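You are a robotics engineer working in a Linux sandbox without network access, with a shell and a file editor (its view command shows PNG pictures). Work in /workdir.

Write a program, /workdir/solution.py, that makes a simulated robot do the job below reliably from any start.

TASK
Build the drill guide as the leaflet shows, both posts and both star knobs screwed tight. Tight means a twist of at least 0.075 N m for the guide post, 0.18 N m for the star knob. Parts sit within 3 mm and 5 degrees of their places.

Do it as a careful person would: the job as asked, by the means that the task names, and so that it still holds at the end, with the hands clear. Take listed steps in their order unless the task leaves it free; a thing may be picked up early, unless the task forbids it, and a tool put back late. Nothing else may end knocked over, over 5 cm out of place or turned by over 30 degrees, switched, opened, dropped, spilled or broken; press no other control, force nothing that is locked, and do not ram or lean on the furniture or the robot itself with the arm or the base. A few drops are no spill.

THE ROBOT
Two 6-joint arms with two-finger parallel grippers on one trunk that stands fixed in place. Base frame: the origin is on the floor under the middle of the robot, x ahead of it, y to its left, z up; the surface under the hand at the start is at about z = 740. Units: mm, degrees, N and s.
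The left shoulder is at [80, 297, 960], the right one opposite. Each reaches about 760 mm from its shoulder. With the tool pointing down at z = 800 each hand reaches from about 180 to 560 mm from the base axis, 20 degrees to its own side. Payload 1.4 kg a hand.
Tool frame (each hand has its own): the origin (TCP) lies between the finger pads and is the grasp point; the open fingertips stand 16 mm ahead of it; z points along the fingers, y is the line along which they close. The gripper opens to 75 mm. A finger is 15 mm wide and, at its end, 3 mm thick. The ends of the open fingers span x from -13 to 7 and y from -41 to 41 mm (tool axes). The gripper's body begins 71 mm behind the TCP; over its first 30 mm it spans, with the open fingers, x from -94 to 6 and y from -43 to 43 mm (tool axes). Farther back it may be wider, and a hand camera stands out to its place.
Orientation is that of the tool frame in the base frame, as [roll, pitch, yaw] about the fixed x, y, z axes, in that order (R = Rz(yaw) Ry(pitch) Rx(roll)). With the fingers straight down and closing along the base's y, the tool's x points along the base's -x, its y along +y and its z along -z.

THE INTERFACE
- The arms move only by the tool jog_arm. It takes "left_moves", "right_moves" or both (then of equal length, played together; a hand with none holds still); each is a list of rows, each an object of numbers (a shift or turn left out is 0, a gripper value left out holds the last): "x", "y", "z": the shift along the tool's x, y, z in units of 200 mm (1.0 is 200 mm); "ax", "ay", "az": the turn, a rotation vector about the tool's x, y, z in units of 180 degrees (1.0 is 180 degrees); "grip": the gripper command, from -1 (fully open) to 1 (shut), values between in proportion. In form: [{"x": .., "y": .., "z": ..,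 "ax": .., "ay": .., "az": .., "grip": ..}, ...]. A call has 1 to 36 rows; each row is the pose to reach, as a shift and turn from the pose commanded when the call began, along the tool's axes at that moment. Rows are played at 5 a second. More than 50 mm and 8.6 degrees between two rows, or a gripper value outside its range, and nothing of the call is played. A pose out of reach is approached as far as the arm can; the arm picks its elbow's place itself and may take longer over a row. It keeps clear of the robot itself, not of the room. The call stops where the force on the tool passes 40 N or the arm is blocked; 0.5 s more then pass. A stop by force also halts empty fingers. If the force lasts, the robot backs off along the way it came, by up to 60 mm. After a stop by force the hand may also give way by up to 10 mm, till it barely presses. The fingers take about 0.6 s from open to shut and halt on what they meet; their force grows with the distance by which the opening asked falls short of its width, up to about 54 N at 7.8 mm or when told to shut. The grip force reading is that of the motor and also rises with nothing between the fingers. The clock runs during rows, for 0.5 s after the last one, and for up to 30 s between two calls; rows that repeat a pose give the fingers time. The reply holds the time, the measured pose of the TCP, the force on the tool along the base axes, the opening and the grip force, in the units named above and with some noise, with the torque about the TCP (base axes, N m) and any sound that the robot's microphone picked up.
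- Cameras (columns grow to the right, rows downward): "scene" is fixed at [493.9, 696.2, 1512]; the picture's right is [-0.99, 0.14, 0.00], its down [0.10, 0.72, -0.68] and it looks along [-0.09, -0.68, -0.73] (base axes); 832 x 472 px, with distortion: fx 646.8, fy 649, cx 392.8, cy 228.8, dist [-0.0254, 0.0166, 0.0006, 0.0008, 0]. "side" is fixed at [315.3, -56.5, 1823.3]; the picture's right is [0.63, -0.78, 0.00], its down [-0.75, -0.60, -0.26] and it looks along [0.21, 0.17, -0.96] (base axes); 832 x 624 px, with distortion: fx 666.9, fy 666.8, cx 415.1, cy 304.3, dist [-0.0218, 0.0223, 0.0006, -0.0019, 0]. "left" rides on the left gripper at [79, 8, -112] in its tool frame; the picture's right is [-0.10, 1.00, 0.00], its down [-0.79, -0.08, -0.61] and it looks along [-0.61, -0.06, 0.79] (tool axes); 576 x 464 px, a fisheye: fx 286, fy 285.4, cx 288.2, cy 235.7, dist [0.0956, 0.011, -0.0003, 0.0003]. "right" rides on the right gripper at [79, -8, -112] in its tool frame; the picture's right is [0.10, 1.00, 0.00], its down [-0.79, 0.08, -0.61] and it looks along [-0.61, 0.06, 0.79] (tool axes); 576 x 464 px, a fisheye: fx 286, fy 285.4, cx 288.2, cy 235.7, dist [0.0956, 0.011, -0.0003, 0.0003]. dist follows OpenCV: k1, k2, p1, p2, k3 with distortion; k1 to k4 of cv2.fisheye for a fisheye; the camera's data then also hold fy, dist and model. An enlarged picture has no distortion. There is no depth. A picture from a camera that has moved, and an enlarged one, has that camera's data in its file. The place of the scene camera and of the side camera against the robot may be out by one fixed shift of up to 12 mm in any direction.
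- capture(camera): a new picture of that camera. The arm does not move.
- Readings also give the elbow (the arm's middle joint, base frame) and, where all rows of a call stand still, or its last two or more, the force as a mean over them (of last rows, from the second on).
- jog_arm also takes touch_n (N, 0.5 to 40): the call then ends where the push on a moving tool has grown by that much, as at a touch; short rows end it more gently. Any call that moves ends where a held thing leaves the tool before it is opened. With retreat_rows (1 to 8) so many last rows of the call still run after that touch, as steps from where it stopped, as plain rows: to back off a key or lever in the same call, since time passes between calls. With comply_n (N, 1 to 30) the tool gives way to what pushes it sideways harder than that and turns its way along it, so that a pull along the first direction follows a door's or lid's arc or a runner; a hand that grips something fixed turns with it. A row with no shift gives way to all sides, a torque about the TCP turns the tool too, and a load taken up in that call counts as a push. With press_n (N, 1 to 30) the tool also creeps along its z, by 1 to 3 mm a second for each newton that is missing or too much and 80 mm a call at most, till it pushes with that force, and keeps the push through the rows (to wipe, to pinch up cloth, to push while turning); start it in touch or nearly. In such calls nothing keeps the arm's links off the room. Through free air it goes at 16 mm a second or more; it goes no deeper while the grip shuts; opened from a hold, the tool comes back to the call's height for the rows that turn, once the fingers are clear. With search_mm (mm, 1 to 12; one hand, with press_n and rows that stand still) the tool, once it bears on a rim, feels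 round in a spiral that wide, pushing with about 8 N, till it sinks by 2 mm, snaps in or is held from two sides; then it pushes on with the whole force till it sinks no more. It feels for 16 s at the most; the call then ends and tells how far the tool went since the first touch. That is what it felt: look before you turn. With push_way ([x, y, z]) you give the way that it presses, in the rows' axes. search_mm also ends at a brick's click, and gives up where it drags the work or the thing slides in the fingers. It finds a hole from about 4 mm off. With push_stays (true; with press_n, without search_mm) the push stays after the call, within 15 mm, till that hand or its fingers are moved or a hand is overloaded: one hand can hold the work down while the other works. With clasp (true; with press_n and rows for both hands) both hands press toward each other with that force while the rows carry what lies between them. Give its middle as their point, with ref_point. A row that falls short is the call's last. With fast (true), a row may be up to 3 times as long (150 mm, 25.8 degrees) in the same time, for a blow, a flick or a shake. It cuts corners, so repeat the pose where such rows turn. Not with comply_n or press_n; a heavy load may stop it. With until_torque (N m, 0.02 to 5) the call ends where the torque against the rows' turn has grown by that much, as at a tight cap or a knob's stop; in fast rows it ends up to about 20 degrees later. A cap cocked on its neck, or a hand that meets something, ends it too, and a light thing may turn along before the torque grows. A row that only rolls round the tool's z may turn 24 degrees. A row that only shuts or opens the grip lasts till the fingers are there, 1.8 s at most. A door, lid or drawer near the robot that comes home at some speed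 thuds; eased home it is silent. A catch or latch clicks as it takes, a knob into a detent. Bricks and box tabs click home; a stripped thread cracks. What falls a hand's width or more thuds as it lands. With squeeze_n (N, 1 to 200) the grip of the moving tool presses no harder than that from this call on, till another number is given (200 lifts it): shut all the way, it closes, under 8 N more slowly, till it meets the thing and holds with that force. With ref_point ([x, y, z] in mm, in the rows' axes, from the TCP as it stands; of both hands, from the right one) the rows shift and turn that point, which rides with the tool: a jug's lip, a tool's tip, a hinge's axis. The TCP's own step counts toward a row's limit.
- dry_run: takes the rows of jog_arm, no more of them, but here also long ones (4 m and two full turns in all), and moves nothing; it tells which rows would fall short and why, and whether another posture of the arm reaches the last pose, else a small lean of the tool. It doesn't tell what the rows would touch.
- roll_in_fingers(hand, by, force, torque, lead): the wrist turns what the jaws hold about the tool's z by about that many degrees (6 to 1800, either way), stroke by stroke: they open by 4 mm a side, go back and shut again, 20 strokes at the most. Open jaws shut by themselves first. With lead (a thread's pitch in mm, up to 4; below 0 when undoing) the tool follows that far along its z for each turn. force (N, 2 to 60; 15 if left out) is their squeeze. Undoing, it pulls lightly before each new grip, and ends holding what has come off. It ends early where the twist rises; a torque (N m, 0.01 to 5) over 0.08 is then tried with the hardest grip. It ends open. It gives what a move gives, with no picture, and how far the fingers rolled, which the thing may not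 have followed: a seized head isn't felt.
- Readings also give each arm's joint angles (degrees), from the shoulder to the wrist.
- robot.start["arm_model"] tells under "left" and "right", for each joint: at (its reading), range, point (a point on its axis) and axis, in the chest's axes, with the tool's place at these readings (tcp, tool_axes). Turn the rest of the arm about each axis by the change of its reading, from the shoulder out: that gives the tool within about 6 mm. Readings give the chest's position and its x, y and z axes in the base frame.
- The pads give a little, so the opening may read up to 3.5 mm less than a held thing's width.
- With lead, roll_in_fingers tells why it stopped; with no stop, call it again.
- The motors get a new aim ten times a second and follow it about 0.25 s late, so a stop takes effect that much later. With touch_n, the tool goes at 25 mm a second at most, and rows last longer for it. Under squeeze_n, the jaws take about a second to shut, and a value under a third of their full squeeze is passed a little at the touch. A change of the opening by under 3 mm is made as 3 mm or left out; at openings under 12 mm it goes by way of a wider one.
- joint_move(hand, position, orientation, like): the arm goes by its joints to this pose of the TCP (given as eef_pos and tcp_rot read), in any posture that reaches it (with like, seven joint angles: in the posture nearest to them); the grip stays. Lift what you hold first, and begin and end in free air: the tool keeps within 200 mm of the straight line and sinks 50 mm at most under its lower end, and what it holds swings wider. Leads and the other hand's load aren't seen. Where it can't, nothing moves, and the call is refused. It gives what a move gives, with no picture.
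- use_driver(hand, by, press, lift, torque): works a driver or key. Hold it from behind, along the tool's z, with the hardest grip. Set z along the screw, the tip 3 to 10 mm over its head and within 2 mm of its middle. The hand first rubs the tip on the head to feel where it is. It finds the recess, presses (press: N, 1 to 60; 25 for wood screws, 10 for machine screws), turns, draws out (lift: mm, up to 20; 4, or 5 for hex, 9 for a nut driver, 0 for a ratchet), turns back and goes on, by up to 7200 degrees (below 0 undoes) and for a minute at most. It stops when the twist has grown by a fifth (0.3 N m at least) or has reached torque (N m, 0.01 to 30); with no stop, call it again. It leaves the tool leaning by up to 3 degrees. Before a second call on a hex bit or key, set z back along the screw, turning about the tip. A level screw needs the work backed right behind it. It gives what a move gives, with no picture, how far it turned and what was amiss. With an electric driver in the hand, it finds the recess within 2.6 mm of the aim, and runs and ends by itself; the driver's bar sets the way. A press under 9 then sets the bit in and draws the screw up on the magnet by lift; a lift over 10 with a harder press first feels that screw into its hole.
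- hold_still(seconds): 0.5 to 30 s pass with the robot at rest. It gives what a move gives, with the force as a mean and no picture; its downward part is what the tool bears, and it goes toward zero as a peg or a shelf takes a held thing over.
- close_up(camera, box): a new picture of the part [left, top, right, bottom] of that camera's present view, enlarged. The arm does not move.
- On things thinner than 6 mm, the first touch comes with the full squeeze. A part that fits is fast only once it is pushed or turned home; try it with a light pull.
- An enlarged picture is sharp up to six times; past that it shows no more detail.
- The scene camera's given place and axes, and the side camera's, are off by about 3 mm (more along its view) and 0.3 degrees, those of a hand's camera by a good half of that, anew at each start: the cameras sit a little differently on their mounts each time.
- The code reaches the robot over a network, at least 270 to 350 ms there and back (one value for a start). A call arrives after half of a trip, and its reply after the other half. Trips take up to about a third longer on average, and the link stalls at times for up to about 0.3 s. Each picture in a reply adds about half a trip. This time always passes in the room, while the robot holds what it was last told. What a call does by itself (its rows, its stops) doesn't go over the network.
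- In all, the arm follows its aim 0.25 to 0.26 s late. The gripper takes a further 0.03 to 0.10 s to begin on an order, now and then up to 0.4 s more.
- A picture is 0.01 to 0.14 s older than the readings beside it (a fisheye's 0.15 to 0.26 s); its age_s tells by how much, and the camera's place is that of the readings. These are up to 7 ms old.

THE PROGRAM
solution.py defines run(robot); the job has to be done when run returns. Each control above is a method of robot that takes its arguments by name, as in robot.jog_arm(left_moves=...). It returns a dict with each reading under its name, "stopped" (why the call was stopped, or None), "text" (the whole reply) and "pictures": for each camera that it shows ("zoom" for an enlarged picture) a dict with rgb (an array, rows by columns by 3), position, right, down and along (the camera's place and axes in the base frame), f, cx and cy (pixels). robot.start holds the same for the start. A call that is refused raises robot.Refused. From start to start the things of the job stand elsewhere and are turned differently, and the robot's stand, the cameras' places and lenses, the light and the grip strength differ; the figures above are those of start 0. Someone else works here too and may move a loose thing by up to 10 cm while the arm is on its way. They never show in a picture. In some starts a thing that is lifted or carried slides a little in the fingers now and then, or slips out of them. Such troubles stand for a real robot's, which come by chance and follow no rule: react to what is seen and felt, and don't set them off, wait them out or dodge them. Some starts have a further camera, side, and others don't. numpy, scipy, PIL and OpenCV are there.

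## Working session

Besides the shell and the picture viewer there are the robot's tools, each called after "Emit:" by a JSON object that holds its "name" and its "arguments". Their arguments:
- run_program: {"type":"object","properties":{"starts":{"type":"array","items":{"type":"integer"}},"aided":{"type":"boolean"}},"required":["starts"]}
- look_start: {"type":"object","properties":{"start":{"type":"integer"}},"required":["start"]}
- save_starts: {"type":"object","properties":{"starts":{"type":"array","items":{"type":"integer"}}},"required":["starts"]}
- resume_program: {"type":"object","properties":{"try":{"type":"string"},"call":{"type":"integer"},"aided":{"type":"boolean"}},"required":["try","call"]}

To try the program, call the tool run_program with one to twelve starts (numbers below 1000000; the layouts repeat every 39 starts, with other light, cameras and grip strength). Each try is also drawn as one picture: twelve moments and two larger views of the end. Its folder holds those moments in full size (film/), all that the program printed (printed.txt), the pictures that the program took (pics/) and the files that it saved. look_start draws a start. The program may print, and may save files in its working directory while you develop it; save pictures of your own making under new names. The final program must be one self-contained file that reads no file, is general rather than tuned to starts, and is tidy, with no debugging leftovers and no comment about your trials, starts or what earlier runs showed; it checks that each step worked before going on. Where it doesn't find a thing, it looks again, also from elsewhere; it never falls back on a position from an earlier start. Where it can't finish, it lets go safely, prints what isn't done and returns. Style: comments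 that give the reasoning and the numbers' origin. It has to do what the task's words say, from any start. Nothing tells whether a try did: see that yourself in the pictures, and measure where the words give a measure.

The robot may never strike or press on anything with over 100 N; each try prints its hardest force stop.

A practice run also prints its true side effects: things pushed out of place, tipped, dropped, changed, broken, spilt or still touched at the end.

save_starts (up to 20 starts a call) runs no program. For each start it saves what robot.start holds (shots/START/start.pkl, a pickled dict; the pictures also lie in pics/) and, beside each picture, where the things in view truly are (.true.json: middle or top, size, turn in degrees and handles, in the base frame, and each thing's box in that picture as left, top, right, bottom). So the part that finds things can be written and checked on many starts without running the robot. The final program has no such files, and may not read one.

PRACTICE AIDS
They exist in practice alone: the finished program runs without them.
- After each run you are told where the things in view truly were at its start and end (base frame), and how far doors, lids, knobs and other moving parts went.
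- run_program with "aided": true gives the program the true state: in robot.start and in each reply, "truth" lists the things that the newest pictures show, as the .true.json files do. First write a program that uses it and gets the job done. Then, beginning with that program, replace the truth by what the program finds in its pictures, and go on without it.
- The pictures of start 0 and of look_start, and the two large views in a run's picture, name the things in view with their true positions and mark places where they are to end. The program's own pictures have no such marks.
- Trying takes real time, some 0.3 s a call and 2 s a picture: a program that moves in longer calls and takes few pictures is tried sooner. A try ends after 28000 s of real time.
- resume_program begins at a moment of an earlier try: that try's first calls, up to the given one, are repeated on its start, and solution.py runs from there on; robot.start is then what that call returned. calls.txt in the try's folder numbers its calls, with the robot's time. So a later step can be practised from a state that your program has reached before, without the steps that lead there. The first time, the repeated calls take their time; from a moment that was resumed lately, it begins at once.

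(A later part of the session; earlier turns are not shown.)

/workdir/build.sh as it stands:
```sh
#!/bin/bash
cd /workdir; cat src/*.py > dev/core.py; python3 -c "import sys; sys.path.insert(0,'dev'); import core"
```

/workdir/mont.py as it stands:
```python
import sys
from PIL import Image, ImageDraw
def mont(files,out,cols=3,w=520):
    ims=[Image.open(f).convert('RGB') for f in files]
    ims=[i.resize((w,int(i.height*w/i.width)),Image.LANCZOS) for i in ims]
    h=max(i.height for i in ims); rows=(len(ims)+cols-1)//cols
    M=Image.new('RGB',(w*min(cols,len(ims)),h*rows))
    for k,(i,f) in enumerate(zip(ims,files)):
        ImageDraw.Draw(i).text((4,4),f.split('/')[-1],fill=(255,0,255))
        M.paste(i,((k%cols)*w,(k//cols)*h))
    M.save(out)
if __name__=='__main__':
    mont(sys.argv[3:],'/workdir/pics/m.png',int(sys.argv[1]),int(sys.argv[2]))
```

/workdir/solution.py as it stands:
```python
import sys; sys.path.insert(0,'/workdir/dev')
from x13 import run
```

```bash
cd /workdir; ls runs | tail -15; grep -nE "HOLE|choose|believed|no longer|brought|DROP|drop" runs/045_start144/log.txt | cut -c1-260 | head -80
```

```text
044_start135
044_start136
044_start137
044_start138
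044_start139
045_start130
045_start132
045_start137
045_start140
045_start141
045_start142
045_start143
045_start144
045_start145
045_start146
8:  4     3    base believed [414.47  -0.44 753.  ] foot 740.0 lean 0.0 true [402.   1. 753.] [740. 766.] 0 -92.0
13:  5     3    carriage believed [ 563.32 -170.1   806.02] foot 754.0 lean 0.0 true [ 557. -162.  806.] [754. 858.] 0 -90.0
18:  6     3    yoke believed [ 422.4  -202.1   748.01] foot 740.0 lean 0.0 true [ 419. -200.  748.] [740. 756.] 0 -91.0
23:  7     3    insert believed [511.84 167.93 752.01] foot 740.0 lean 0.0 true [492. 173. 752.] [740. 764.] 0 -80.0
28:  8     3    seat believed [434.33 269.61 747.  ] foot 740.0 lean 0.0 true [410. 271. 747.] [740. 754.] 0 -125.0
62: 12     3    knob believed [ 462.9  -364.97  749.92] foot 740.0 lean 0.0 true [ 468. -360.  750.] [740. 760.] 0 8.0
69: 13     3    spring believed [355.3  187.82 767.49] foot 740.0 lean 0.0 true [333. 185. 767.] [740. 795.] 0 -117.0
76: 14     3    knob believed [ 517.46 -333.23  749.91] foot 740.0 lean 0.0 true [ 520. -327.  750.] [740. 760.] 0 -31.0
81: 15     3    spring believed [582.84 339.2  767.49] foot 740.0 lean 0.0 true [556. 342. 767.] [740. 795.] 0 -122.0
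99: 20    19    seat believed [401.45 368.4  747.  ] foot 740.0 lean 0.0 true [399. 366. 747.] [740. 754.] 0 -71.0
151: 26    29    rack believed [654.33 147.83 757.02] foot 740.0 lean 0.0 true [651. 149. 757.] [740. 774.] 0 -102.0
152: 26    29    post believed [655.16 148.72 836.57] foot 746.1 lean 0.7 true [651. 149. 836.] [746. 927.] 0 -12.0
153: 26    29    post believed [668.62 212.74 836.63] foot 746.1 lean 1.0 true [665. 213. 836.] [746. 927.] 0 -12.0
154: 26    29    bush believed [642.08  88.97 770.06] foot 754.1 lean 0.0 true [639.  90. 770.] [754. 786.] 0 -102.0
179: 37    47    base believed [404.48  -1.41 752.96] foot 740.0 lean 0.1 true [402.   1. 753.] [740. 766.] 0 -92.0
186: 40    52    base believed [401.66  -2.88 794.32] foot 781.3 lean 0.9 true [399.  -1. 793.] [778. 807.] 1 -92.0
193: 47    66    base believed [360.15   0.86 753.01] foot 740.0 lean 0.0 true [359.   3. 753.] [740. 766.] 0 -90.0
207: 59    84    insert believed [493.5  170.64 751.99] foot 740.0 lean 0.0 true [492. 173. 752.] [740. 764.] 0 -80.0
212: 62    88    insert believed [493.58 170.69 797.55] foot 785.6 lean 0.3 true [491. 172. 797.] [785. 810.] 0 -80.0
257: 88   127    bush believed [639.92  87.78 770.36] foot 754.4 lean 0.0 true [639.  90. 770.] [754. 786.] 0 -102.0
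261: 90   134 INJECT drop bush [640.67  87.62 817.17] 4 6
262: 90   134 FAILED the bush was dropped
273: 94   141 choose bush []
274: 94   141 HOLE bush 60 False 0.0
339: 99   148 choose bush [0.57]
341: 99   148    bush believed [641.85  88.4  769.89] foot 753.9 lean 0.0 true [639.  91. 770.] [754. 786.] 0 -101.0
342: 99   148 HOLE bush 60 True 0.57
354:108   164    bush believed [640.19  89.23 770.57] foot 754.6 lean 0.0 true [639.  91. 770.] [754. 786.] 0 -101.0
357:110   170 INJECT drop bush [640.92  88.63 818.53] 4 6
358:110   170 FAILED the bush was dropped
366:113   174 choose bush []
367:113   174 HOLE bush 60 False 0.0
396:118   180 choose bush []
397:118   180 HOLE bush 60 False 0.0
452:119   180    bush believed [623.68  94.6  790.07] foot 774.2 lean 6.1 true [640.  90. 770.] [754. 786.] 0 -100.0
468:124   192 FAILED the bush is no longer where it was
479:128   198 choose bush []
480:128   198 HOLE bush 60 False 0.37
548:133   204 choose bush []
549:133   204 HOLE bush 60 False 0.39
636:142   218 choose bush []
637:142   218 HOLE bush 60 False 0.39
651:147   223 choose bush []
652:147   223 HOLE bush 60 False 0.37
790:155   234 choose bush []
791:155   234 HOLE bush 60 False 0.41
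979:162   234 choose bush [0.62 0.45]
981:162   234    bush believed [777.83 218.81 748.51] foot 745.9 lean 80.6 true [640.  90. 770.] [754. 786.] 0 -100.0
982:162   234 FAILED the bush can't be brought to its place from where it seems to be
991:165   258 choose bush []
992:165   258 HOLE bush 60 False 0.0
1047:166   258    bush believed [623.88  94.85 790.23] foot 774.4 lean 6.7 true [640.  90. 770.] [754. 786.] 0 -100.0
1060:170   265 choose bush []
1061:170   265 HOLE bush 60 False 0.17
1130:175   271 choose bush []
1131:175   271 HOLE bush 60 False 0.4
1144:180   279 choose bush []
1145:180   279 HOLE bush 60 False 0.39
1208:186   287 choose bush []
1209:186   287 HOLE bush 60 False 0.33
1305:192   295 choose bush []
1306:192   295 HOLE bush 60 False 0.35
1388:195   295 choose bush [0.43 0.81]
1390:195   295    bush believed [718.48 109.47 751.84] foot 754.7 lean 100.2 true [640.  90. 770.] [754. 786.] 0 -100.0
1391:195   295 FAILED the bush can't be brought to its place from where it seems to be
1401:198   312 choose bush []
1402:198   312 HOLE bush 60 False 0.0
1459:200   312 choose bush [0.5 0.5]
1461:200   312    bush believed [624.45  71.52 798.62] foot 809.6 lean 133.4 true [640.  90. 770.] [754. 786.] 0 -100.0
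1473:205   331 choose bush []
1474:205   331 HOLE bush 60 False 0.15
1531:207   331 choose bush [0.48 0.44]
1533:207   331    bush believed [644.34  97.2  789.42] foot 779.1 lean 49.8 true [640.  90. 770.] [754. 786.] 0 -100.0
1548:217   353    post believed [672.26 210.52 836.77] foot 746.3 lean 0.2 true [665. 212. 836.] [746. 927.] 0 -12.0
1551:219   359 INJECT drop post [672.27 210.47 884.18] 4 6
1552:219   359 FAILED the post was dropped
1561:222   362 choose post []
1562:222   362 HOLE post -65 False 0.0
1576:225   367 choose post []
1577:225   367 HOLE post -65 False 0.0
```

```bash
cd /workdir; ./build.sh; python3 final.py; wc -l solution.py; cat dev/plans.json | cut -c1-1500
```

```text
2661 lines; longest 120 over120: 0
2661 solution.py
{"130": {"steps": [2, 3], "drop": [2, 3], "screw": [], "tries": 7, "rows": [5, 12]}, "132": {"steps": [2, 3], "drop": [2, 3], "screw": [], "tries": 7, "rows": [5, 12]}, "137": {"steps": [2, 3], "drop": [2, 3], "screw": [], "tries": 7, "rows": [5, 12]}, "140": {"steps": [2, 3], "drop": [2, 3], "screw": [], "tries": 7, "rows": [5, 12]}, "141": {"steps": [2, 3], "drop": [2, 3], "screw": [], "tries": 7, "rows": [5, 12]}, "142": {"steps": [2, 3], "drop": [2, 3], "screw": [], "tries": 7, "rows": [5, 12]}, "143": {"steps": [2, 3], "drop": [2, 3], "screw": [], "tries": 7, "rows": [5, 12]}, "144": {"steps": [0, 1, 2], "drop": [], "screw": [], "tries": 4, "lift": {"1": [4, 4], "2": [4, 4, 4]}, "only_upright": true}, "145": {"steps": [0, 1, 2], "drop": [], "screw": [], "tries": 4, "lift": {"1": [4, 4], "2": [4, 4, 4]}, "only_upright": true}, "146": {"steps": [0, 1, 2], "drop": [], "screw": [], "tries": 4, "lift": {"1": [4, 4], "2": [4, 4, 4]}, "only_upright": true}}
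```

```bash
cd /workdir; grep -n "def check_holes" -A62 src/*.py | cut -d- -f3- | cut -c1-170; grep -n "def shows" -A28 src/*.py | cut -d- -f3- | cut -c1-170
```

```text
src/d_finding.py:244:    def check_holes(self, arm, kind):
        """A part that slips as it is drawn out of the rack may drop back. Returns those that did."""
        found = []
        for rack, (belongs, x, z) in itertools.product(self.of_kind("rack"), RACK_SLOTS):
            taken = any(t.parent is rack and abs(t.local[0, 3] - x) < 20 and t.proof > SURE for t in self.things)
            if belongs == kind and not taken and not self.all_found(kind):
                options, new = self.in_hole(rack, kind, x, z), len(self.of_kind(kind)) < COUNTS[kind]
                part = self.stand_in(rack, kind, x, z) if new else min(self.loose(kind), key=lambda t: t.proof)
                skins = [apply(rack.pose @ T, part.shape.skin) for _, T, _ in options]
                view = self.picture(arm, np.vstack(skins), 20)
                options = [option for option, skin in zip(options, skins) if self.shows(view, skin, arm.solids())]
                if self.choose(view, part, options, max(FAIR, part.proof + 0.03)):
                    found.append(part)
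                    self.tell(part)  # DBG
                elif new:
                    self.forget(part)
                self.note("HOLE", kind, x, part in found, part.support)  # DBG
        return found

    def identify(self, arm, guesses, seen):
        """Tries the guesses in one enlarged picture. Enters the best and returns it, if it matches."""
        points = [apply(T, SHAPES[kind].skin) for kind, T in guesses]
        points += [apply(T, [(-65, 0, POST_LENGTH)]) for kind, T in guesses if kind == "rack"]
        view = self.picture(arm, np.vstack(points), 15)
        best, things = (0, None), self.things
        for kind, T in guesses:
            # With more freedom a fallen thing fits a little better, and only a dropped one is likely to lie.
            # A post has its streak to speak for it.
            dropped = len(self.of_kind(kind)) < COUNTS[kind] or any(t.lies for t in self.loose(kind))
            handicap = 0.05 * (lean(T) > 1) + 0.15 * (lean(T) > 1 and not dropped) - 0.1 * (kind == "post")
            with self.belief.trial():
                group = self.enter(kind, T, seen)
                least = max(FAIR, group[0].proof + 0.08)
                found = self.fit(view, group if kind == "rack" else group[:1], 0.3)
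                support = sum(t.support for t in found) / (len(group) if kind == "rack" else 1)
                self.note("  try", kind, T[:2, 3], "%.0f %.2f" % (lean(T), support))  # DBG
                if group[0] in found and support - handicap > max(least, best[0]) and self.plausible(view, group[0]):
                    best = support - handicap, (kind, T)
            self.things = things
        if best[1] is None:
            return []
        kind, T = best[1]
        group = self.enter(kind, T, seen)
        self.fit(view, group, 0.3)
        if group[0].lies and kind != "post":     # it looks much the same end for end
            view = self.picture(arm, apply(group[0].pose, group[0].shape.skin), 30)
            poses = [group[0].pose, group[0].end_for_end]
            self.choose(view, group[0], self.on_table(group[0], poses, np.diag(spread(4, 3, 2, 2))))
        if lean(T) > 1 and kind != "post":
            self.let_rest(group[0])
        [self.tell(t) for t in group]  # DBG
        if kind == "carriage" and lean(T) < 1:
            for rest in self.of_kind("rest"):
                self.forget(rest)
            self.things = self.things + [
                Thing(self.belief, "rest", None, shift(z=-REST_HEIGHT) @ group[0].pose, np.zeros(6))]
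        return group

    def scan(self, arm, fallen=None):
        """Looks over the table: checks the known things, and enters new and moved ones. What may have
        fallen is also sought lying. Returns the things that it saw."""
        view = self.picture(arm)
        if arm.table_tint is None:
src/d_finding.py:200:    def shows(view, skin, solids):
        """A sliver of an outline fits almost any edge, so nearly half of a thing has to show past the solids."""
        shown = view.within(view.pixels_of(skin)) & ~hidden(skin, view.arm.camera.pose[:3, 3], solids, -1)
        return shown.mean() > 0.45

    def plausible(self, view, part):
        """Whether a thing whose outline fits the view may truly be there."""
        skin, blockers = apply(part.pose, part.shape.skin), functools.partial(self.blockers, view.arm, part)
        # Small things also fit the lettering on the base, but for their colour.
        painted = lean(part.pose) < 1 or Fit(view, part, blockers).colour_share(("black", "steel")) > 0.33
        work = [t for t in self.things if t is not part and (t.fitted or t.kind == "base" and t.proof > SURE)]
        inside = np.any([t.shape.distance(apply(inv(t.pose), skin)) < -1.5 for t in work], 0)
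        self.note("    plausible", self.shows(view, skin, blockers()), painted, inside.mean())  # DBG
        # A post that lies on the base seems to be in it, until it is seen from the side.
        return self.shows(view, skin, blockers()) and painted and (inside.mean() < 0.1 or part.kind == "post")

    def choose(self, view, part, options, least=0.4):
        """Gives the part the one of the options that the view fits best, if it fits any. Each has the
        arguments for put()."""
        def support(option):
            part.put(*option)
            return part.support if self.fit(view, [part], least) else 0

        supports = []
        for option in options:
            with self.belief.trial():
                supports.append(support(option))
        self.note("choose", part.kind, np.array(supports))  # DBG
        return any(supports) and support(options[np.argmax(supports)]) > 0
```

```bash
cd /workdir; sed -n 358,372p runs/045_start144/log.txt | cut -c1-220; echo ...; sed -n 392,398p runs/045_start144/log.txt | cut -c1-220; echo ...; sed -n 445,484p runs/045_start144/log.txt | cut -c1-220; ls runs/045_start144/ov | head -80
```

```text
110   170 FAILED the bush was dropped
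110   170 travel right 1 10 [ 480.  -60. 1030.] 18
112   174   fit right carriage sup 0.82 n 194 sur 0.5 col 0.83 True
112   174   fit right seat sup 0.75 n 33 sur 0.7 col 0.99 True
112   174   fit right spring sup 0.78 n 32 sur 0.9 col 1.00 True
112   174   fit right spring sup 0.73 n 22 sur 1.1 col 1.00 True
112   174   fit right seat sup 0.67 n 28 sur 0.7 col 0.99 True
112   174   fit right rack sup 0.70 n 68 sur 1.9 col 1.00 True
113   174 choose bush []
113   174 HOLE bush 60 False 0.0
114   174   fit right bush sup 0.34 n 73 sur 0.8 col 1.00 True
114   174   try bush [721.06  36.7 ] 45 0.34
114   174   fit right bush sup 0.38 n 70 sur 1.9 col 1.00 True
114   174   try bush [721.78  30.88] 45 0.38
114   174   fit right bush sup 0.27 n 70 sur 1.1 col 1.00 False
...
116   180   fit left post sup 0.29 n 83 sur 1.0 col 1.00 False
116   180   fit left post sup 0.75 n 83 sur 0.5 col 1.00 True
117   180   fit left post sup 0.18 n 338 sur 1.4 col 1.00 False
117   180   fit left post sup 0.76 n 338 sur 2.4 col 1.00 DOUBT4ok
118   180 choose bush []
118   180 HOLE bush 60 False 0.0
119   180   fit left bush sup 0.55 n 68 sur 2.4 col 1.00 True
...
119   180   fit left bush sup 0.29 n 83 sur 2.4 col 1.00 False
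119   180   try bush [625.82  87.06] 80 0.00
119   180   fit left bush sup 0.22 n 85 sur 1.2 col 1.00 False
119   180   try bush [628.45  79.34] 80 0.00
119   180   fit left bush sup 0.34 n 85 sur 0.7 col 1.00 True
119   180   try bush [636.03  90.15] 180 0.34
119   180   fit left bush sup 0.55 n 68 sur 2.4 col 1.00 True
119   180    bush believed [623.68  94.6  790.07] foot 774.2 lean 6.1 true [640.  90. 770.] [754. 786.] 0 -100.0
119   180 plan bush left -8.15 (160, 36, None, 0)
119   180 travel right 1 10 [ 330. -400. 1030.] 18
120   189 travel left 1 9 [617.57 101.46 862.19] 18
122   192   fit left carriage sup 0.57 n 132 sur 0.5 col 0.75 True
122   192   fit left yoke sup 0.76 n 51 sur 0.9 col 0.95 True
122   192   fit left knob sup 0.44 n 37 sur 0.4 col 1.00 True
122   192   fit left knob sup 0.56 n 38 sur 0.4 col 1.00 True
122   192   fit left rack sup 0.66 n 176 sur 1.4 col 1.00 True
122   192   fit left bush sup 0.20 n 42 sur 3.2 col 1.00 False
122   192   fit left post sup 0.75 n 210 sur 5.1 col 1.00 True
122   192   fit left post sup 0.62 n 181 sur 4.5 col 1.00 True
123   192   fit left bush sup 0.28 n 114 sur 4.4 col 1.00 False
123   192   fit left bush sup 0.30 n 114 sur 2.7 col 1.00 DOUBT4False
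124   192   fit left bush sup 0.28 n 114 sur 4.3 col 1.00 False
124   192   fit left bush sup 0.29 n 114 sur 2.1 col 1.00 DOUBT6False
124   192 FAILED the bush is no longer where it was
124   192 travel right 1 10 [ 480.  -60. 1030.] 18
126   198   fit right carriage sup 0.81 n 195 sur 0.5 col 0.83 True
126   198   fit right seat sup 0.75 n 33 sur 0.7 col 1.00 True
126   198   fit right spring sup 0.80 n 32 sur 0.8 col 1.00 True
126   198   fit right spring sup 0.86 n 15 sur 0.9 col 1.00 True
126   198   fit right seat sup 0.69 n 28 sur 0.6 col 0.99 True
126   198   fit right rack sup 0.70 n 81 sur 2.0 col 1.00 True
126   198   fit right bush sup 0.06 n 16 sur 1.9 col 1.00 False
127   198   fit right bush sup 0.18 n 88 sur 0.6 col 1.00 False
127   198   fit right bush sup 0.37 n 90 sur 3.9 col 1.00 DOUBT4False
128   198 choose bush []
128   198 HOLE bush 60 False 0.37
129   198   fit right bush sup 0.52 n 74 sur 2.3 col 1.00 True
129   198   try bush [633.5   79.99] 3 0.52
129   198   fit right bush sup 0.29 n 92 sur 0.7 col 1.00 False
129   198   try bush [639.77  71.69] 45 0.00
0003_r1.jpg
0004_r2.jpg
0004_r3.jpg
0005_r4.jpg
0005_r5.jpg
0006_r6.jpg
0006_r7.jpg
0007_r8.jpg
0007_r9.jpg
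0008_r0.jpg
0008_r1.jpg
0009_r2.jpg
0009_r3.jpg
0010_r4.jpg
0010_r5.jpg
0011_r6.jpg
0011_r7.jpg
0012_r0.jpg
0012_r8.jpg
0012_r9.jpg
0013_r1.jpg
0013_r2.jpg
0013_r3.jpg
0014_r4.jpg
0014_r5.jpg
0014_r6.jpg
0015_r7.jpg
0015_r8.jpg
0018_l9.jpg
0019_l0.jpg
0020_l1.jpg
0020_l2.jpg
0021_l3.jpg
0021_l4.jpg
0022_l5.jpg
0022_l6.jpg
0023_l7.jpg
0023_l8.jpg
0025_r9.jpg
0026_r0.jpg
0026_r1.jpg
0026_r2.jpg
0028_l3.jpg
0031_r4.jpg
0032_r5.jpg
0035_r6.jpg
0037_r7.jpg
0040_r8.jpg
0042_r9.jpg
0047_r0.jpg
0050_l1.jpg
0051_l2.jpg
0055_l3.jpg
0059_l4.jpg
0062_l5.jpg
0064_l6.jpg
0065_l7.jpg
0067_r8.jpg
0069_l9.jpg
0070_r0.jpg
0075_l1.jpg
0076_r2.jpg
0080_l3.jpg
0080_l5.jpg
0080_l7.jpg
0080_r4.jpg
0080_r6.jpg
0080_r8.jpg
0083_l9.jpg
0084_l0.jpg
0086_l1.jpg
0088_l2.jpg
0093_r3.jpg
0095_r0.jpg
0095_r1.jpg
0095_r2.jpg
0095_r3.jpg
0095_r4.jpg
0095_r5.jpg
0095_r6.jpg
```

```bash
cd /workdir; ls runs/045_start144/ov | grep -E "^0(094|099|113|118|119|128|133|142)"; ls runs/045_start144/pics | grep -E "^(09[3-9]|11[2-9]|12[0-9])"; sed -n 270,276p runs/045_start144/log.txt | cut -c1-200;  sed -n 332,343p runs/045_start144/log.txt | cut -c1-200; sed -n 385,397p runs/045_start144/log.txt | cut -c1-200
```

```text
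0099_l2.jpg
0099_l3.jpg
0119_l0.jpg
0119_l1.jpg
0119_l2.jpg
0119_l3.jpg
0119_l4.jpg
0119_l5.jpg
0119_l6.jpg
0119_l7.jpg
0119_l8.jpg
0119_l9.jpg
096_zoom.json
096_zoom.png
097_zoom.json
097_zoom.png
114_right.json
114_right.png
115_zoom.json
115_zoom.png
116_zoom.json
116_zoom.png
118_left.json
118_left.png
119_zoom.json
119_zoom.png
121_zoom.json
121_zoom.png
125_left.json
125_left.png
126_zoom.json
126_zoom.png
129_zoom.json
129_zoom.png
 93   141   fit right rack sup 0.82 n 94 sur 2.2 col 1.00 True
 93   141   fit right post sup 0.61 n 48 sur 2.8 col 1.00 True
 93   141   fit right post sup 0.70 n 40 sur 0.6 col 1.00 True
 94   141 choose bush []
 94   141 HOLE bush 60 False 0.0
 95   141   fit right bush sup 0.43 n 77 sur 2.0 col 1.00 True
 95   141   try bush [633.52  81.04] 3 0.43
 97   148   fit left spring sup 0.77 n 35 sur 0.7 col 1.00 True
 97   148   fit left rack sup 0.77 n 103 sur 2.6 col 1.00 True
 97   148   fit left post sup 0.32 n 83 sur 0.5 col 1.00 False
 97   148   fit left post sup 0.78 n 79 sur 0.6 col 1.00 True
 98   148   fit left post sup 0.23 n 342 sur 1.0 col 1.00 False
 98   148   fit left post sup 0.77 n 341 sur 2.5 col 1.00 DOUBT4ok
 99   148   fit left bush sup 0.57 n 44 sur 1.0 col 1.00 True
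 99   148 choose bush [0.57]
 99   148   fit left bush sup 0.57 n 44 sur 1.0 col 1.00 True
 99   148    bush believed [641.85  88.4  769.89] foot 753.9 lean 0.0 true [639.  91. 770.] [754. 786.] 0 -101.0
 99   148 HOLE bush 60 True 0.57
 99   148 plan bush left -13.23 (80, 44, None, 0)
114   174   try bush [728.23  48.5 ] 80 0.00
114   174 travel left 1 10 [ 450.  200. 1030.] 18
116   180   fit left base sup 0.89 n 23 sur 0.5 col 0.94 True
116   180   fit left carriage sup 0.72 n 134 sur 0.4 col 0.72 True
116   180   fit left yoke sup 0.77 n 34 sur 0.6 col 0.95 True
116   180   fit left spring sup 0.75 n 35 sur 0.3 col 1.00 True
116   180   fit left rack sup 0.75 n 104 sur 2.2 col 1.00 True
116   180   fit left post sup 0.29 n 83 sur 1.0 col 1.00 False
116   180   fit left post sup 0.75 n 83 sur 0.5 col 1.00 True
117   180   fit left post sup 0.18 n 338 sur 1.4 col 1.00 False
117   180   fit left post sup 0.76 n 338 sur 2.4 col 1.00 DOUBT4ok
118   180 choose bush []
118   180 HOLE bush 60 False 0.0
```

```bash
cd /workdir; sed -n 1,198p src/d_finding.py | grep -v "# DBG"
```

```text
# ---------------------------------------------------------------------------------------------
# Finding the things on the table
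# ---------------------------------------------------------------------------------------------

COUNTS = {"base": 1, "carriage": 1, "yoke": 1, "insert": 1, "seat": 2, "knob": 2, "spring": 2,
          "rack": 1, "bush": 1, "post": 2}
RACK_SLOTS = (("post", 0, 6), ("post", -65, 6), ("bush", 60, 14))   # x along the rack, and z
REST_HEIGHT = 14.0      # of the carriage's lowest point, as it lies on its rest
# The tilts at which a part may come to lie after a fall: leaning on something, on its side, upside
# down. Springs and the yoke are the same either way up.
FALLEN = {"base": [], "carriage": [20, 90], "yoke": [], "insert": [25, 90, 155, 180], "seat": [25, 90, 155, 180],
          "knob": [25, 55, 90, 180], "spring": [65, 90], "bush": [45, 80, 180], "post": [90]}
LYING = {kind: tilt for kind, tilts in FALLEN.items() for tilt in tilts if abs(tilt - 90) < 20}
FLOORS = {"base": PLATE, "rack": 34.0}      # the heights of the flat tops that a part may fall on
Fallen = collections.namedtuple("Fallen", "kind near radius")      # and where it is likely to lie
SURE = 0.5              # chance likenesses seldom get a support this high
FAIR = 0.42             # enough to list a thing until a better match for it turns up
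CELL = 3.0              # mm between the points of a grid over the table
GRID = np.stack(np.meshgrid(np.arange(101, 860, CELL), np.arange(-630, 630, CELL), TABLE), 3)[:, :, 0]
REACH = 720.0           # beyond this from both shoulders nothing can be picked up

# Poses to look from: x, y (to the hand's own side), azimuth and tilt. The camera sees from about
# the tilt to 40 degrees beyond it, so the first two cover the table's near and far half.
LOOKOUTS = ((360, 215, 0, 8), (450, 200, 0, 26), (400, 60, -20, 15), (400, 400, 0, 15),
            (230, 300, 0, 14), (480, 60, -25, 30), (480, 380, 20, 30))
LOOKOUT_HEIGHT = 1030.0     # 85 mm over the finished guide


class Finder(Cell):
    def in_reach(self, points):
        far = np.min([norm((points - arm.shoulder)[..., :2]) for arm in self.arms], 0)
        return (far < REACH) & (points[..., 0] > 120)

    def loose(self, kind):
        """The things of that kind that are neither built in nor held."""
        return [t for t in self.of_kind(kind) if not t.fitted and t.parent not in self.arms]

    def all_found(self, kind):
        return len(self.of_kind(kind)) == COUNTS[kind] and all(t.proof > SURE for t in self.loose(kind))

    def unexplained(self, view, points, seen, but=()):
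        """Which of the points show neither the robot nor a thing that is surely there, but for those named."""
        arm, eye = view.arm, view.arm.camera.pose[:3, 3]
        known = [(t.shape, t.pose) for t in self.things if t not in but
                 and (t in seen or t.root.proof > SURE or t.parent in seen + self.arms or t.kind == "rest")]
        return ~(hidden(points, eye, arm.solids()[:3], 3) | hidden(points, eye, known, 4)
                 | hidden(points, eye, self.other(arm).solids(), 25))

    def amid_table(self, view, patch, seen):
        """Whether mostly table shows round a patch of the picture. Round the leaflet's drawings it
        doesn't: the table keeps its tint within 0.12 even in shadow, and paper is 0.18 or more off."""
        inner, outer = (cv2.dilate(np.uint8(patch), np.ones((size, size))) for size in (5, 15))
        ring = np.argwhere(outer > inner)
        ring = ring[self.unexplained(view, view.on_level(ring[:, ::-1], TABLE), seen)]
        return (norm(view.tint[tuple(ring.T)] - view.arm.table_tint) < 0.15).sum() >= 0.5 * len(ring)

    def blob_guesses(self, view, mask, kinds, seen, fallen):
        """Takes the largest unexplained patch that has the size of one of these kinds out of the
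        mask, and returns each kind that it might be, with its pose."""
        # What has fallen may lie on the base or on the rack, unless it is of the base's own colour.
        stands = [t for t in self.things
                  if t.kind in FLOORS and fallen and fallen.kind in kinds and "base" not in kinds]
        behind = stands + self.of_kind("rest") * (bool(fallen) and "knob" not in kinds)     # its shadows are black
        mask[rows, columns] = self.unexplained(view, view.on_level(np.c_[columns, rows], TABLE), seen, behind)
        count, labels = cv2.connectedComponents(cv2.morphologyEx(np.uint8(mask), cv2.MORPH_CLOSE, np.ones((3, 3))))
        sizes = np.bincount(labels.ravel())
        for label in sorted((i for i in range(1, count) if sizes[i] > 20), key=lambda i: -sizes[i]):
            blob, guesses = np.argwhere(labels == label)[:, ::-1], []
            centre = view.on_level([blob.mean(0)], TABLE)
            floor = max([0] + [FLOORS[t.kind] for t in stands if t.shape.distance(
                apply(inv(t.pose), view.on_level([blob.mean(0)], TABLE + FLOORS[t.kind] + 8) - 10 * UP))[0] < 0])
            for kind in kinds:
                shape, postures = SHAPES[kind], [(0, 0)] * (kind != "bush" and not floor)
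                if fallen and kind == fallen.kind and norm((centre[0] - fallen.near)[:2]) < fallen.radius:
                    postures += [(0, 3)] + [
                        (turn, tilt) for tilt in FALLEN[kind] for turn in range(0, 360, 30 if tilt < 180 else 360)
                        if turn % 180 == 90 or kind != "spring"]
                for turn, tilt in postures:
                    raised = shift(z=floor + REST_HEIGHT * (kind == "carriage" and not tilt))
                    level = apply(raised @ shape.resting(UP, 0, tilt), shape.coloured)[:, 2].mean()
                    spots = view.on_level(blob, level)[:, :2]
                    longest = np.linalg.eigh(np.cov(spots.T))[1][:, 1]
                    T = raised @ shape.resting(spots.mean(0), heading(longest) + turn, tilt)
                    area = ConvexHull(view.pixels_of(apply(T, shape.coloured))).volume
                    if self.in_reach(T[:3, 3]) and 0.2 < len(blob) / area < 1.7:
                        guesses.append((kind, T))
            # The carriage is raised, and may show against the leaflet.
            if guesses and ("carriage" in kinds or self.amid_table(view, labels == label, seen)):
                mask[labels == label] = False
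                return guesses
        return []

    def laid_flat(self, view, image, height, seen, but=()):
        """The image as if it showed the grid at that height over the table, and where that is unexplained."""
        points = GRID.reshape(-1, 3) + height * UP
        pixels = view.pixels_of(points)
        usable = view.within(pixels, 8)
        usable[usable] = self.unexplained(view, points[usable], seen, but)
        flat = cv2.remap(image, np.float32(pixels).reshape(len(GRID), -1, 2), None, cv2.INTER_LINEAR)
        return flat, usable.reshape(GRID.shape[:2])

    def peaks(self, scores, least, apart):
        """The three best places of the grid, each with the index of its best score."""
        best = scores.max(0) * self.in_reach(GRID)
        for _ in range(3):
            at = np.unravel_index(best.argmax(), best.shape)
            if best[at] > least:
                yield GRID[at], scores.argmax(0)[at]
            best[norm(GRID - GRID[at]) < apart] = 0

    def post_guesses(self, view, seen):
        """A fallen post may lie across other things, so it is sought as a straight grey streak with
        other hues 12 mm to either side. The leaflet's rim is no such streak: paper is grey too."""
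        def is_grey(tint, least):
            return (tint[..., 1] > least) & (np.abs(tint[..., 0]) < 0.3)

        low = [t for t in self.things if t.middle[2] < TABLE + 33 and t.kind != "post"]
        tint, usable = self.laid_flat(view, view.tint - view.arm.table_tint, 10, seen, low)
        grey, scores = usable & is_grey(tint, 0.05), []
        for turn in range(0, 180, 3):
            along, across = spun(turn)[:2, :2].T
            flanks = [cv2.warpAffine(tint, np.c_[np.eye(2), side / CELL * across], tint.shape[1::-1])
                      for side in (-12, 12)]
            contrast = np.minimum(*(norm(tint - flank) * ~is_grey(flank, 0.1) for flank in flanks))
            ends = np.round(28 + np.outer([-28, 28], along)).astype(int).tolist()
            line = cv2.line(np.zeros((57, 57), np.float32), *ends, 1.0)
            scores.append(cv2.filter2D(np.float32(grey * contrast / (contrast + 0.1)), -1, line / line.sum()))
        for point, i in self.peaks(np.array(scores), 0.45, 70):     # a post gets 0.55 to 0.7
            yield [("post", shift(z=4) @ SHAPES["post"].resting(point, 3 * i + turn, tilt) @ shift(z=run))
                   for turn in (-90, 90) for run in (-20, 0, 20) for tilt in (90, 79, 101)]     # or one end up

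    def rack_guesses(self, view, seen):
        """The rack is of the table's own colour, so it is sought by its outline: the picture is laid
        flat at the heights of its top and its foot, and a rectangle is slid over both."""
        length, width, height = 2 * SHAPES["rack"].bounds[1]
        half, slopes = 36, []
        for z in (height, 0):
            flat, usable = self.laid_flat(view, view.log.mean(2), z, seen)
            slopes.append([cv2.Sobel(flat, -1, *order) / 8 * usable for order in ((1, 0), (0, 1))])
        scores = np.zeros((45, *GRID.shape[:2]))
        for i, (turn, sides) in itertools.product(range(45), ((0, (length, width)), (90, (width, length)))):
            T, lines = spun(4 * i + turn), np.zeros((2 * half + 1,) * 2, np.float32)
            for side in (-1, 1):
                ends = apply(T, np.c_[np.array([(-1, side), (1, side)]) * sides / 2, [0, 0]])
                cv2.line(lines, *np.round(ends[:, :2] / CELL + half).astype(int).tolist(), 1.0)
            lines *= sides[0] / (length + width) / lines.sum()
            for weight, (gx, gy) in zip((1, 0.5), slopes):
                clear = (np.abs(gx * T[0, 1] + gy * T[1, 1]) - np.abs(gx * T[0, 0] + gy * T[1, 0])).clip(0)
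                scores[i] += weight * cv2.filter2D(np.float32(clear / (clear + 0.03)), -1, lines)
        for point, i in self.peaks(scores * (GRID[..., 0] > 260), 0.25, 15):
            yield [("rack", shift(*point) @ spun(4 * i + turn)) for turn in (0, 180)]

    def stand_in(self, rack, kind, x, z):
        """Lists a part as standing in that hole of the rack."""
        part = Thing(self.belief, kind, rack, shift(x, 0, z), spread(0.7, 0.3, 1.5 * (kind == "post"), 0))
        self.things = self.things + [part]
        return part

    def enter(self, kind, T, seen):
        """Lists a thing at a rough pose: as a known one that was near there, as the least sure one if
        all of its kind are known already, and else as a new one. Returns it and what stands in it."""
        sigma = spread(100, 0.1, 0.05, {"rack": 3, "knob": 15}.get(kind, 8) * bool(SHAPES[kind].period))
        if lean(T) > 1:     # it has fallen, and may lie on something
            sigma = spread(100, 4, 3, 3 if kind == "post" else 10)
        near = [t for t in self.loose(kind) if t not in seen and norm(t.pose[:3, 3] - T[:3, 3]) < 25]
        if near or len(self.of_kind(kind)) == COUNTS[kind]:
            thing = min(near or self.loose(kind), key=lambda t: t.proof)
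            thing.proof *= not near
            flipped = kind == "base" and thing.pose[:3, 0] @ T[:3, 0] < 0
            thing.put(None, T @ spun(180 * flipped), np.zeros(6))
        else:
            thing = Thing(self.belief, kind, None, T, np.zeros(6))
            self.things = self.things + [thing]
            for slot in RACK_SLOTS * (kind == "rack"):
                self.stand_in(thing, *slot)
        thing.loosen(sigma)
        if kind == "knob" and lean(T) > 1:      # it rolls, and stops with its lobes anywhere
            self.belief.loosen(thing, spread(0, 0, 0, 15))
        return [thing] + [t for t in self.things if t.parent is thing]

    def let_rest(self, part):
        """One view tells the height of a fallen part only to about 6 mm. But each half of it that seems
        to be in the surface under it, or hardly above that, rests on it."""
        skin = part.shape.skin
        floor = max([0] + [FLOORS[t.kind] for t in self.things if t.kind in FLOORS and (
            np.abs(apply(inv(t.pose) @ part.pose, skin))[:, :2] < t.shape.bounds[1][:2] + 5).all()])
        upper = skin[:, 2] > part.shape.bounds[0][2]
        for half in sorted((skin[upper], skin[~upper]), key=lambda half: apply(part.pose, half)[:, 2].min()):
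            up = part.pose[2, :3]
            lowest = half[(half @ up).argmin()]
            height = apply(part.pose, lowest)[2] - TABLE - floor
            if height < 3:
                self.belief.observe(np.r_[up, cross(lowest, up)] @ part.sway(), -height, 0.3)
```

```bash
cd /workdir; python3 mont.py 3 520 runs/045_start144/pics/118_left.png runs/045_start144/pics/119_zoom.png runs/045_start144/pics/121_zoom.png runs/045_start144/pics/114_right.png runs/045_start144/pics/115_zoom.png runs/045_start144/pics/097_zoom.png; ls runs/045_start144/pics | sed -n 60,110p | tr '\n' ' '; grep -n "def in_hole" -A22 src/*.py | cut -d- -f3- | cut -c1-150; grep -n "def hidden" -A22 src/*.py | cut -d- -f3- | cut -c1-150;  grep -n "def solids" -A16 src/*.py | cut -d- -f3- | cut -c1-150
```

```text
039_zoom.png 042_zoom.json 042_zoom.png 045_zoom.json 045_zoom.png 048_right.json 048_right.png 051_right.json 051_right.png 057_zoom.json 057_zoom.png 061_left.json 061_left.png 062_zoom.json 062_zoom.png 067_zoom.json 067_zoom.png 072_zoom.json 072_zoom.png 076_zoom.json 076_zoom.png 078_zoom.json 078_zoom.png 079_zoom.json 079_zoom.png 082_zoom.json 082_zoom.png 084_zoom.json 084_zoom.png 085_zoom.json 085_zoom.png 091_left.json 091_left.png 092_zoom.json 092_zoom.png 096_zoom.json 096_zoom.png 097_zoom.json 097_zoom.png 101_left.json 101_left.png 102_zoom.json 102_zoom.png 104_zoom.json 104_zoom.png 107_zoom.json 107_zoom.png 114_right.json 114_right.png 115_zoom.json 115_zoom.png src/d_finding.py:236:    def in_hole(rack, kind, x, z):
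        """Options for a part that has dropped back into its hole. A post may also catch in the mouth: with
        10 mm of its 10 mm wide thread in a 13 mm hole, it leans by 25 to 30 degrees."""
        slanted = pose(rot([27 * DEG, 0, 0])) @ shift(z=-10)
        return [(rack, shift(x, 0, z), spread(1.5, 0.5, 1.5 * (kind == "post"), 0))] + [
            (rack, shift(x, 0, FLOORS["rack"]) @ spun(azimuth) @ slanted, spread(1.5, 1.5, 4.5, 0))
            for azimuth in range(0, 360, 20) if kind == "post"]

    def check_holes(self, arm, kind):
        """A part that slips as it is drawn out of the rack may drop back. Returns those that did."""
        found = []
        for rack, (belongs, x, z) in itertools.product(self.of_kind("rack"), RACK_SLOTS):
            taken = any(t.parent is rack and abs(t.local[0, 3] - x) < 20 and t.proof > SURE for t in self.things)
            if belongs == kind and not taken and not self.all_found(kind):
                options, new = self.in_hole(rack, kind, x, z), len(self.of_kind(kind)) < COUNTS[kind]
                part = self.stand_in(rack, kind, x, z) if new else min(self.loose(kind), key=lambda t: t.proof)
                skins = [apply(rack.pose @ T, part.shape.skin) for _, T, _ in options]
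                view = self.picture(arm, np.vstack(skins), 20)
                options = [option for option, skin in zip(options, skins) if self.shows(view, skin, arm.solids())]
                if self.choose(view, part, options, max(FAIR, part.proof + 0.03)):
                    found.append(part)
                    self.tell(part)  # DBG
                elif new:
src/b_vision.py:466:def hidden(points, eye, solids, grow=0.6):
    """Which of the points the solids, a list of (shape, pose), hide from the eye."""
    result = np.zeros(len(points), bool)
    if len(points):
        middle = points.mean(0)
        size, way = norm(points - middle).max(), unit(eye - middle)
        for shape, where in solids:
            off = apply(where, shape.bounds[0]) - middle
            if norm(off - way * np.clip(off @ way, 0, norm(eye - middle))) < size + shape.bounds[2]:
                back = inv(where)
                result |= shape.hides(apply(back, points), apply(back, eye), grow)
    return result


class Fit:
    """Matches one thing's edges in one view, and corrects the filter by what it finds."""

    def __init__(self, view, thing, blockers):
        self.original, self.view, self.thing = view, view, thing
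        self.belief, self.camera = thing.belief, view.arm.camera
        self.blockers = blockers    # gives the shapes, with their poses, that may hide the thing
        self.limit = 110            # pixels; it is sought no farther than this from its believed place
        sheen = thing.kind == "post" and thing.lies
src/c_motion.py:60:    def solids(self, q=None, gap=None):
        """The shapes of fingers, gripper, camera, wrist and forearm, each with its pose."""
        T, q = (self.pose, self.q) if q is None else (self.pose_at(q), q)
        gap = self.gap if gap is None else gap
        _, axes, points = self.forward(q)
        roll = q[5] * (self.axes[5] @ self.tool[:3, 2]) / DEG
        along = unit(points[3] - points[2])
        return [(SHAPES["finger+"], T @ shift(y=gap / 2)), (SHAPES["finger-"], T @ shift(y=-gap / 2)),
                (SHAPES["gripper"], T), (SHAPES["camera"], T),
                (SHAPES["wrist"], T @ shift(x=-44) @ spun(-roll) @ shift(x=44)),
                (SHAPES["forearm"], pose(np.c_[axes[2], cross(along, axes[2]), along], points[2]))]


class Cell:
    """The robot, and the things that it knows of."""

    def __init__(self, robot):
```

View /workdir/pics/m.png

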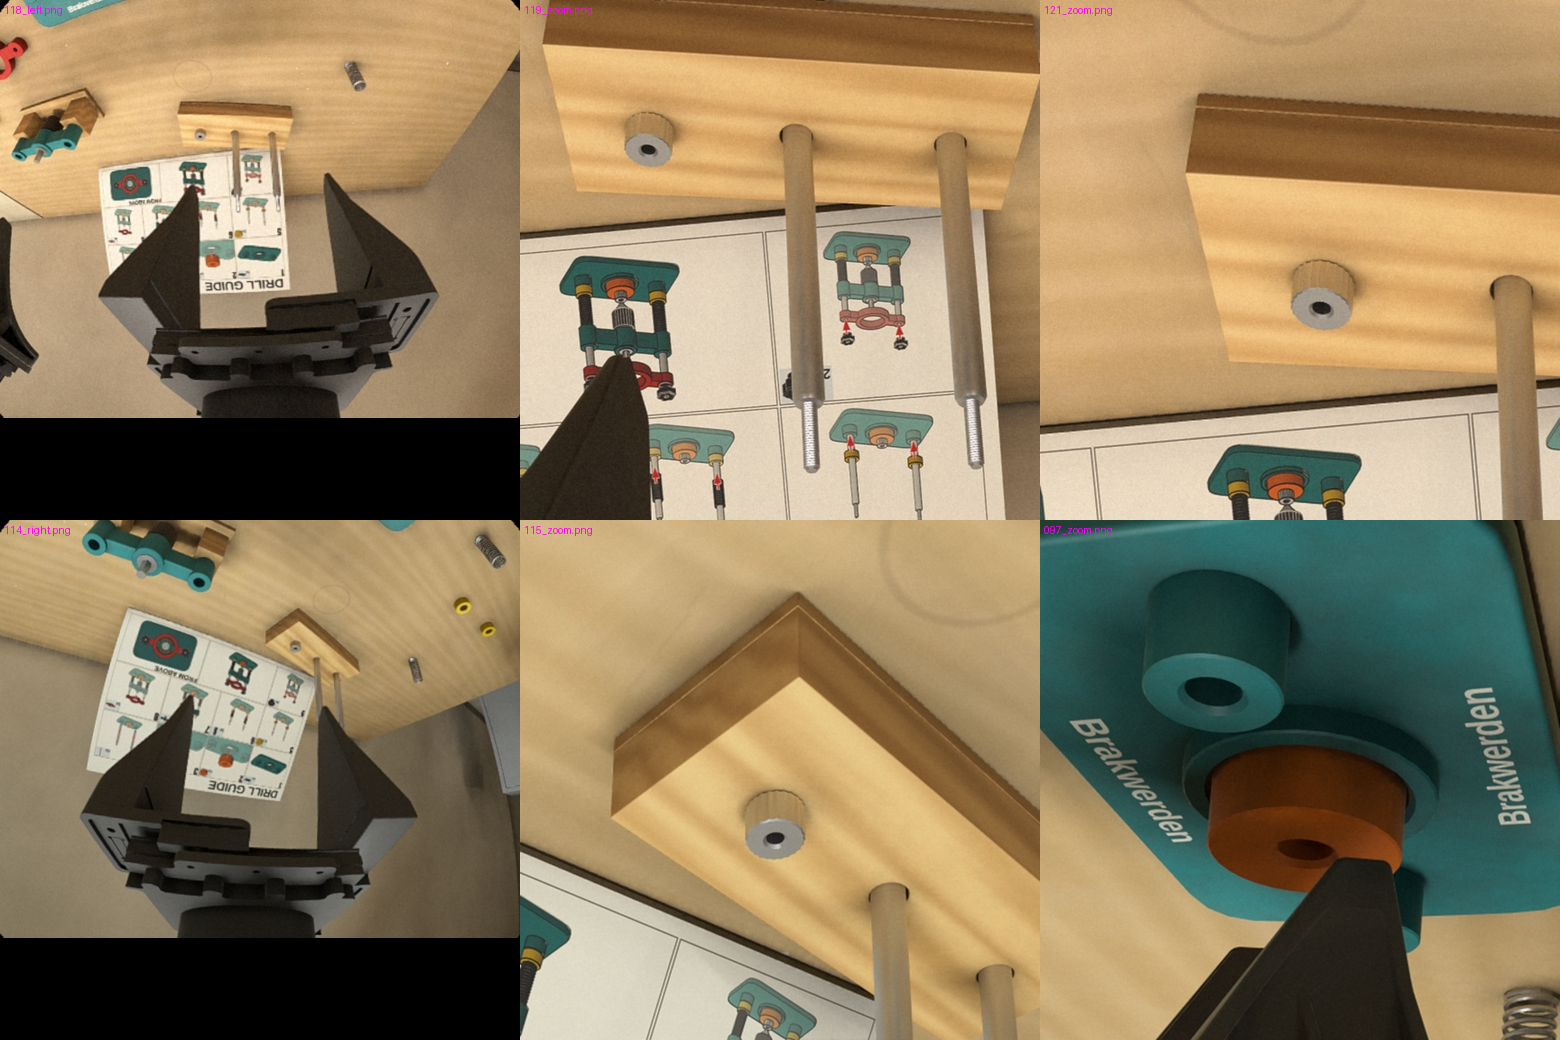

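```bash
cd /workdir; grep -n "def blockers" -A14 src/*.py | cut -d- -f3- | cut -c1-150; grep -n "solids()" src/*.py | cut -c1-170; grep -n '"camera"' src/*.py | cut -c1-200
```

```text
src/c_motion.py:258:    def blockers(self, arm, thing):
        """What may hide the thing from this arm's camera."""
        return (arm.solids()[:3] + self.other(arm).solids() + self.fixtures
                + [(other.shape, other.pose) for other in self.things if other is not thing])

    def picture(self, arm, points=None, border=12.0):
        """A view from the hand's camera; enlarged round the points, if they fill only a part of it."""
        # A picture is a little older than the readings, and the arm may still be settling.
        self.belief.loosen(arm, np.r_[np.zeros(len(arm.ERRORS) - 6), spread(0.15, 0.15, 0.03, 0.03)])
        box = None
        if points is not None:
            points = apply(inv(arm.camera.pose), points)
            pixels = arm.lens.project(points)
            size = np.array([arm.lens.width, arm.lens.height])
            low, high = pixels.min(0).clip(0, size), pixels.max(0).clip(0, size)
src/c_motion.py:181:        least = clearance(front + body, [] if alone else self.other(arm).solids(), enough + 20) - 20
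src/c_motion.py:260:        return (arm.solids()[:3] + self.other(arm).solids() + self.fixtures
src/d_finding.py:48:        return ~(hidden(points, eye, arm.solids()[:3], 3) | hidden(points, eye, known, 4)
src/d_finding.py:49:                 | hidden(points, eye, self.other(arm).solids(), 25))
src/d_finding.py:254:                options = [option for option, skin in zip(options, skins) if self.shows(view, skin, arm.solids())]
src/d_finding.py:314:                    and not hidden(thing.middle[None], arm.camera.pose[:3, 3], arm.solids()[:3])[0]):
src/d_finding.py:377:        solids = self.other(helper).solids() + self.fixtures
src/a_geometry.py:421:    "camera": Shape().box((-14, 75), (-16, 16), (-128, -114))
src/c_motion.py:68:                (SHAPES["gripper"], T), (SHAPES["camera"], T),
src/e_hands.py:131:        if any(apply(poses[0], SHAPES[name].skin)[:, 2].min() < TABLE + 2 for name in ("camera", "gripper")):
```

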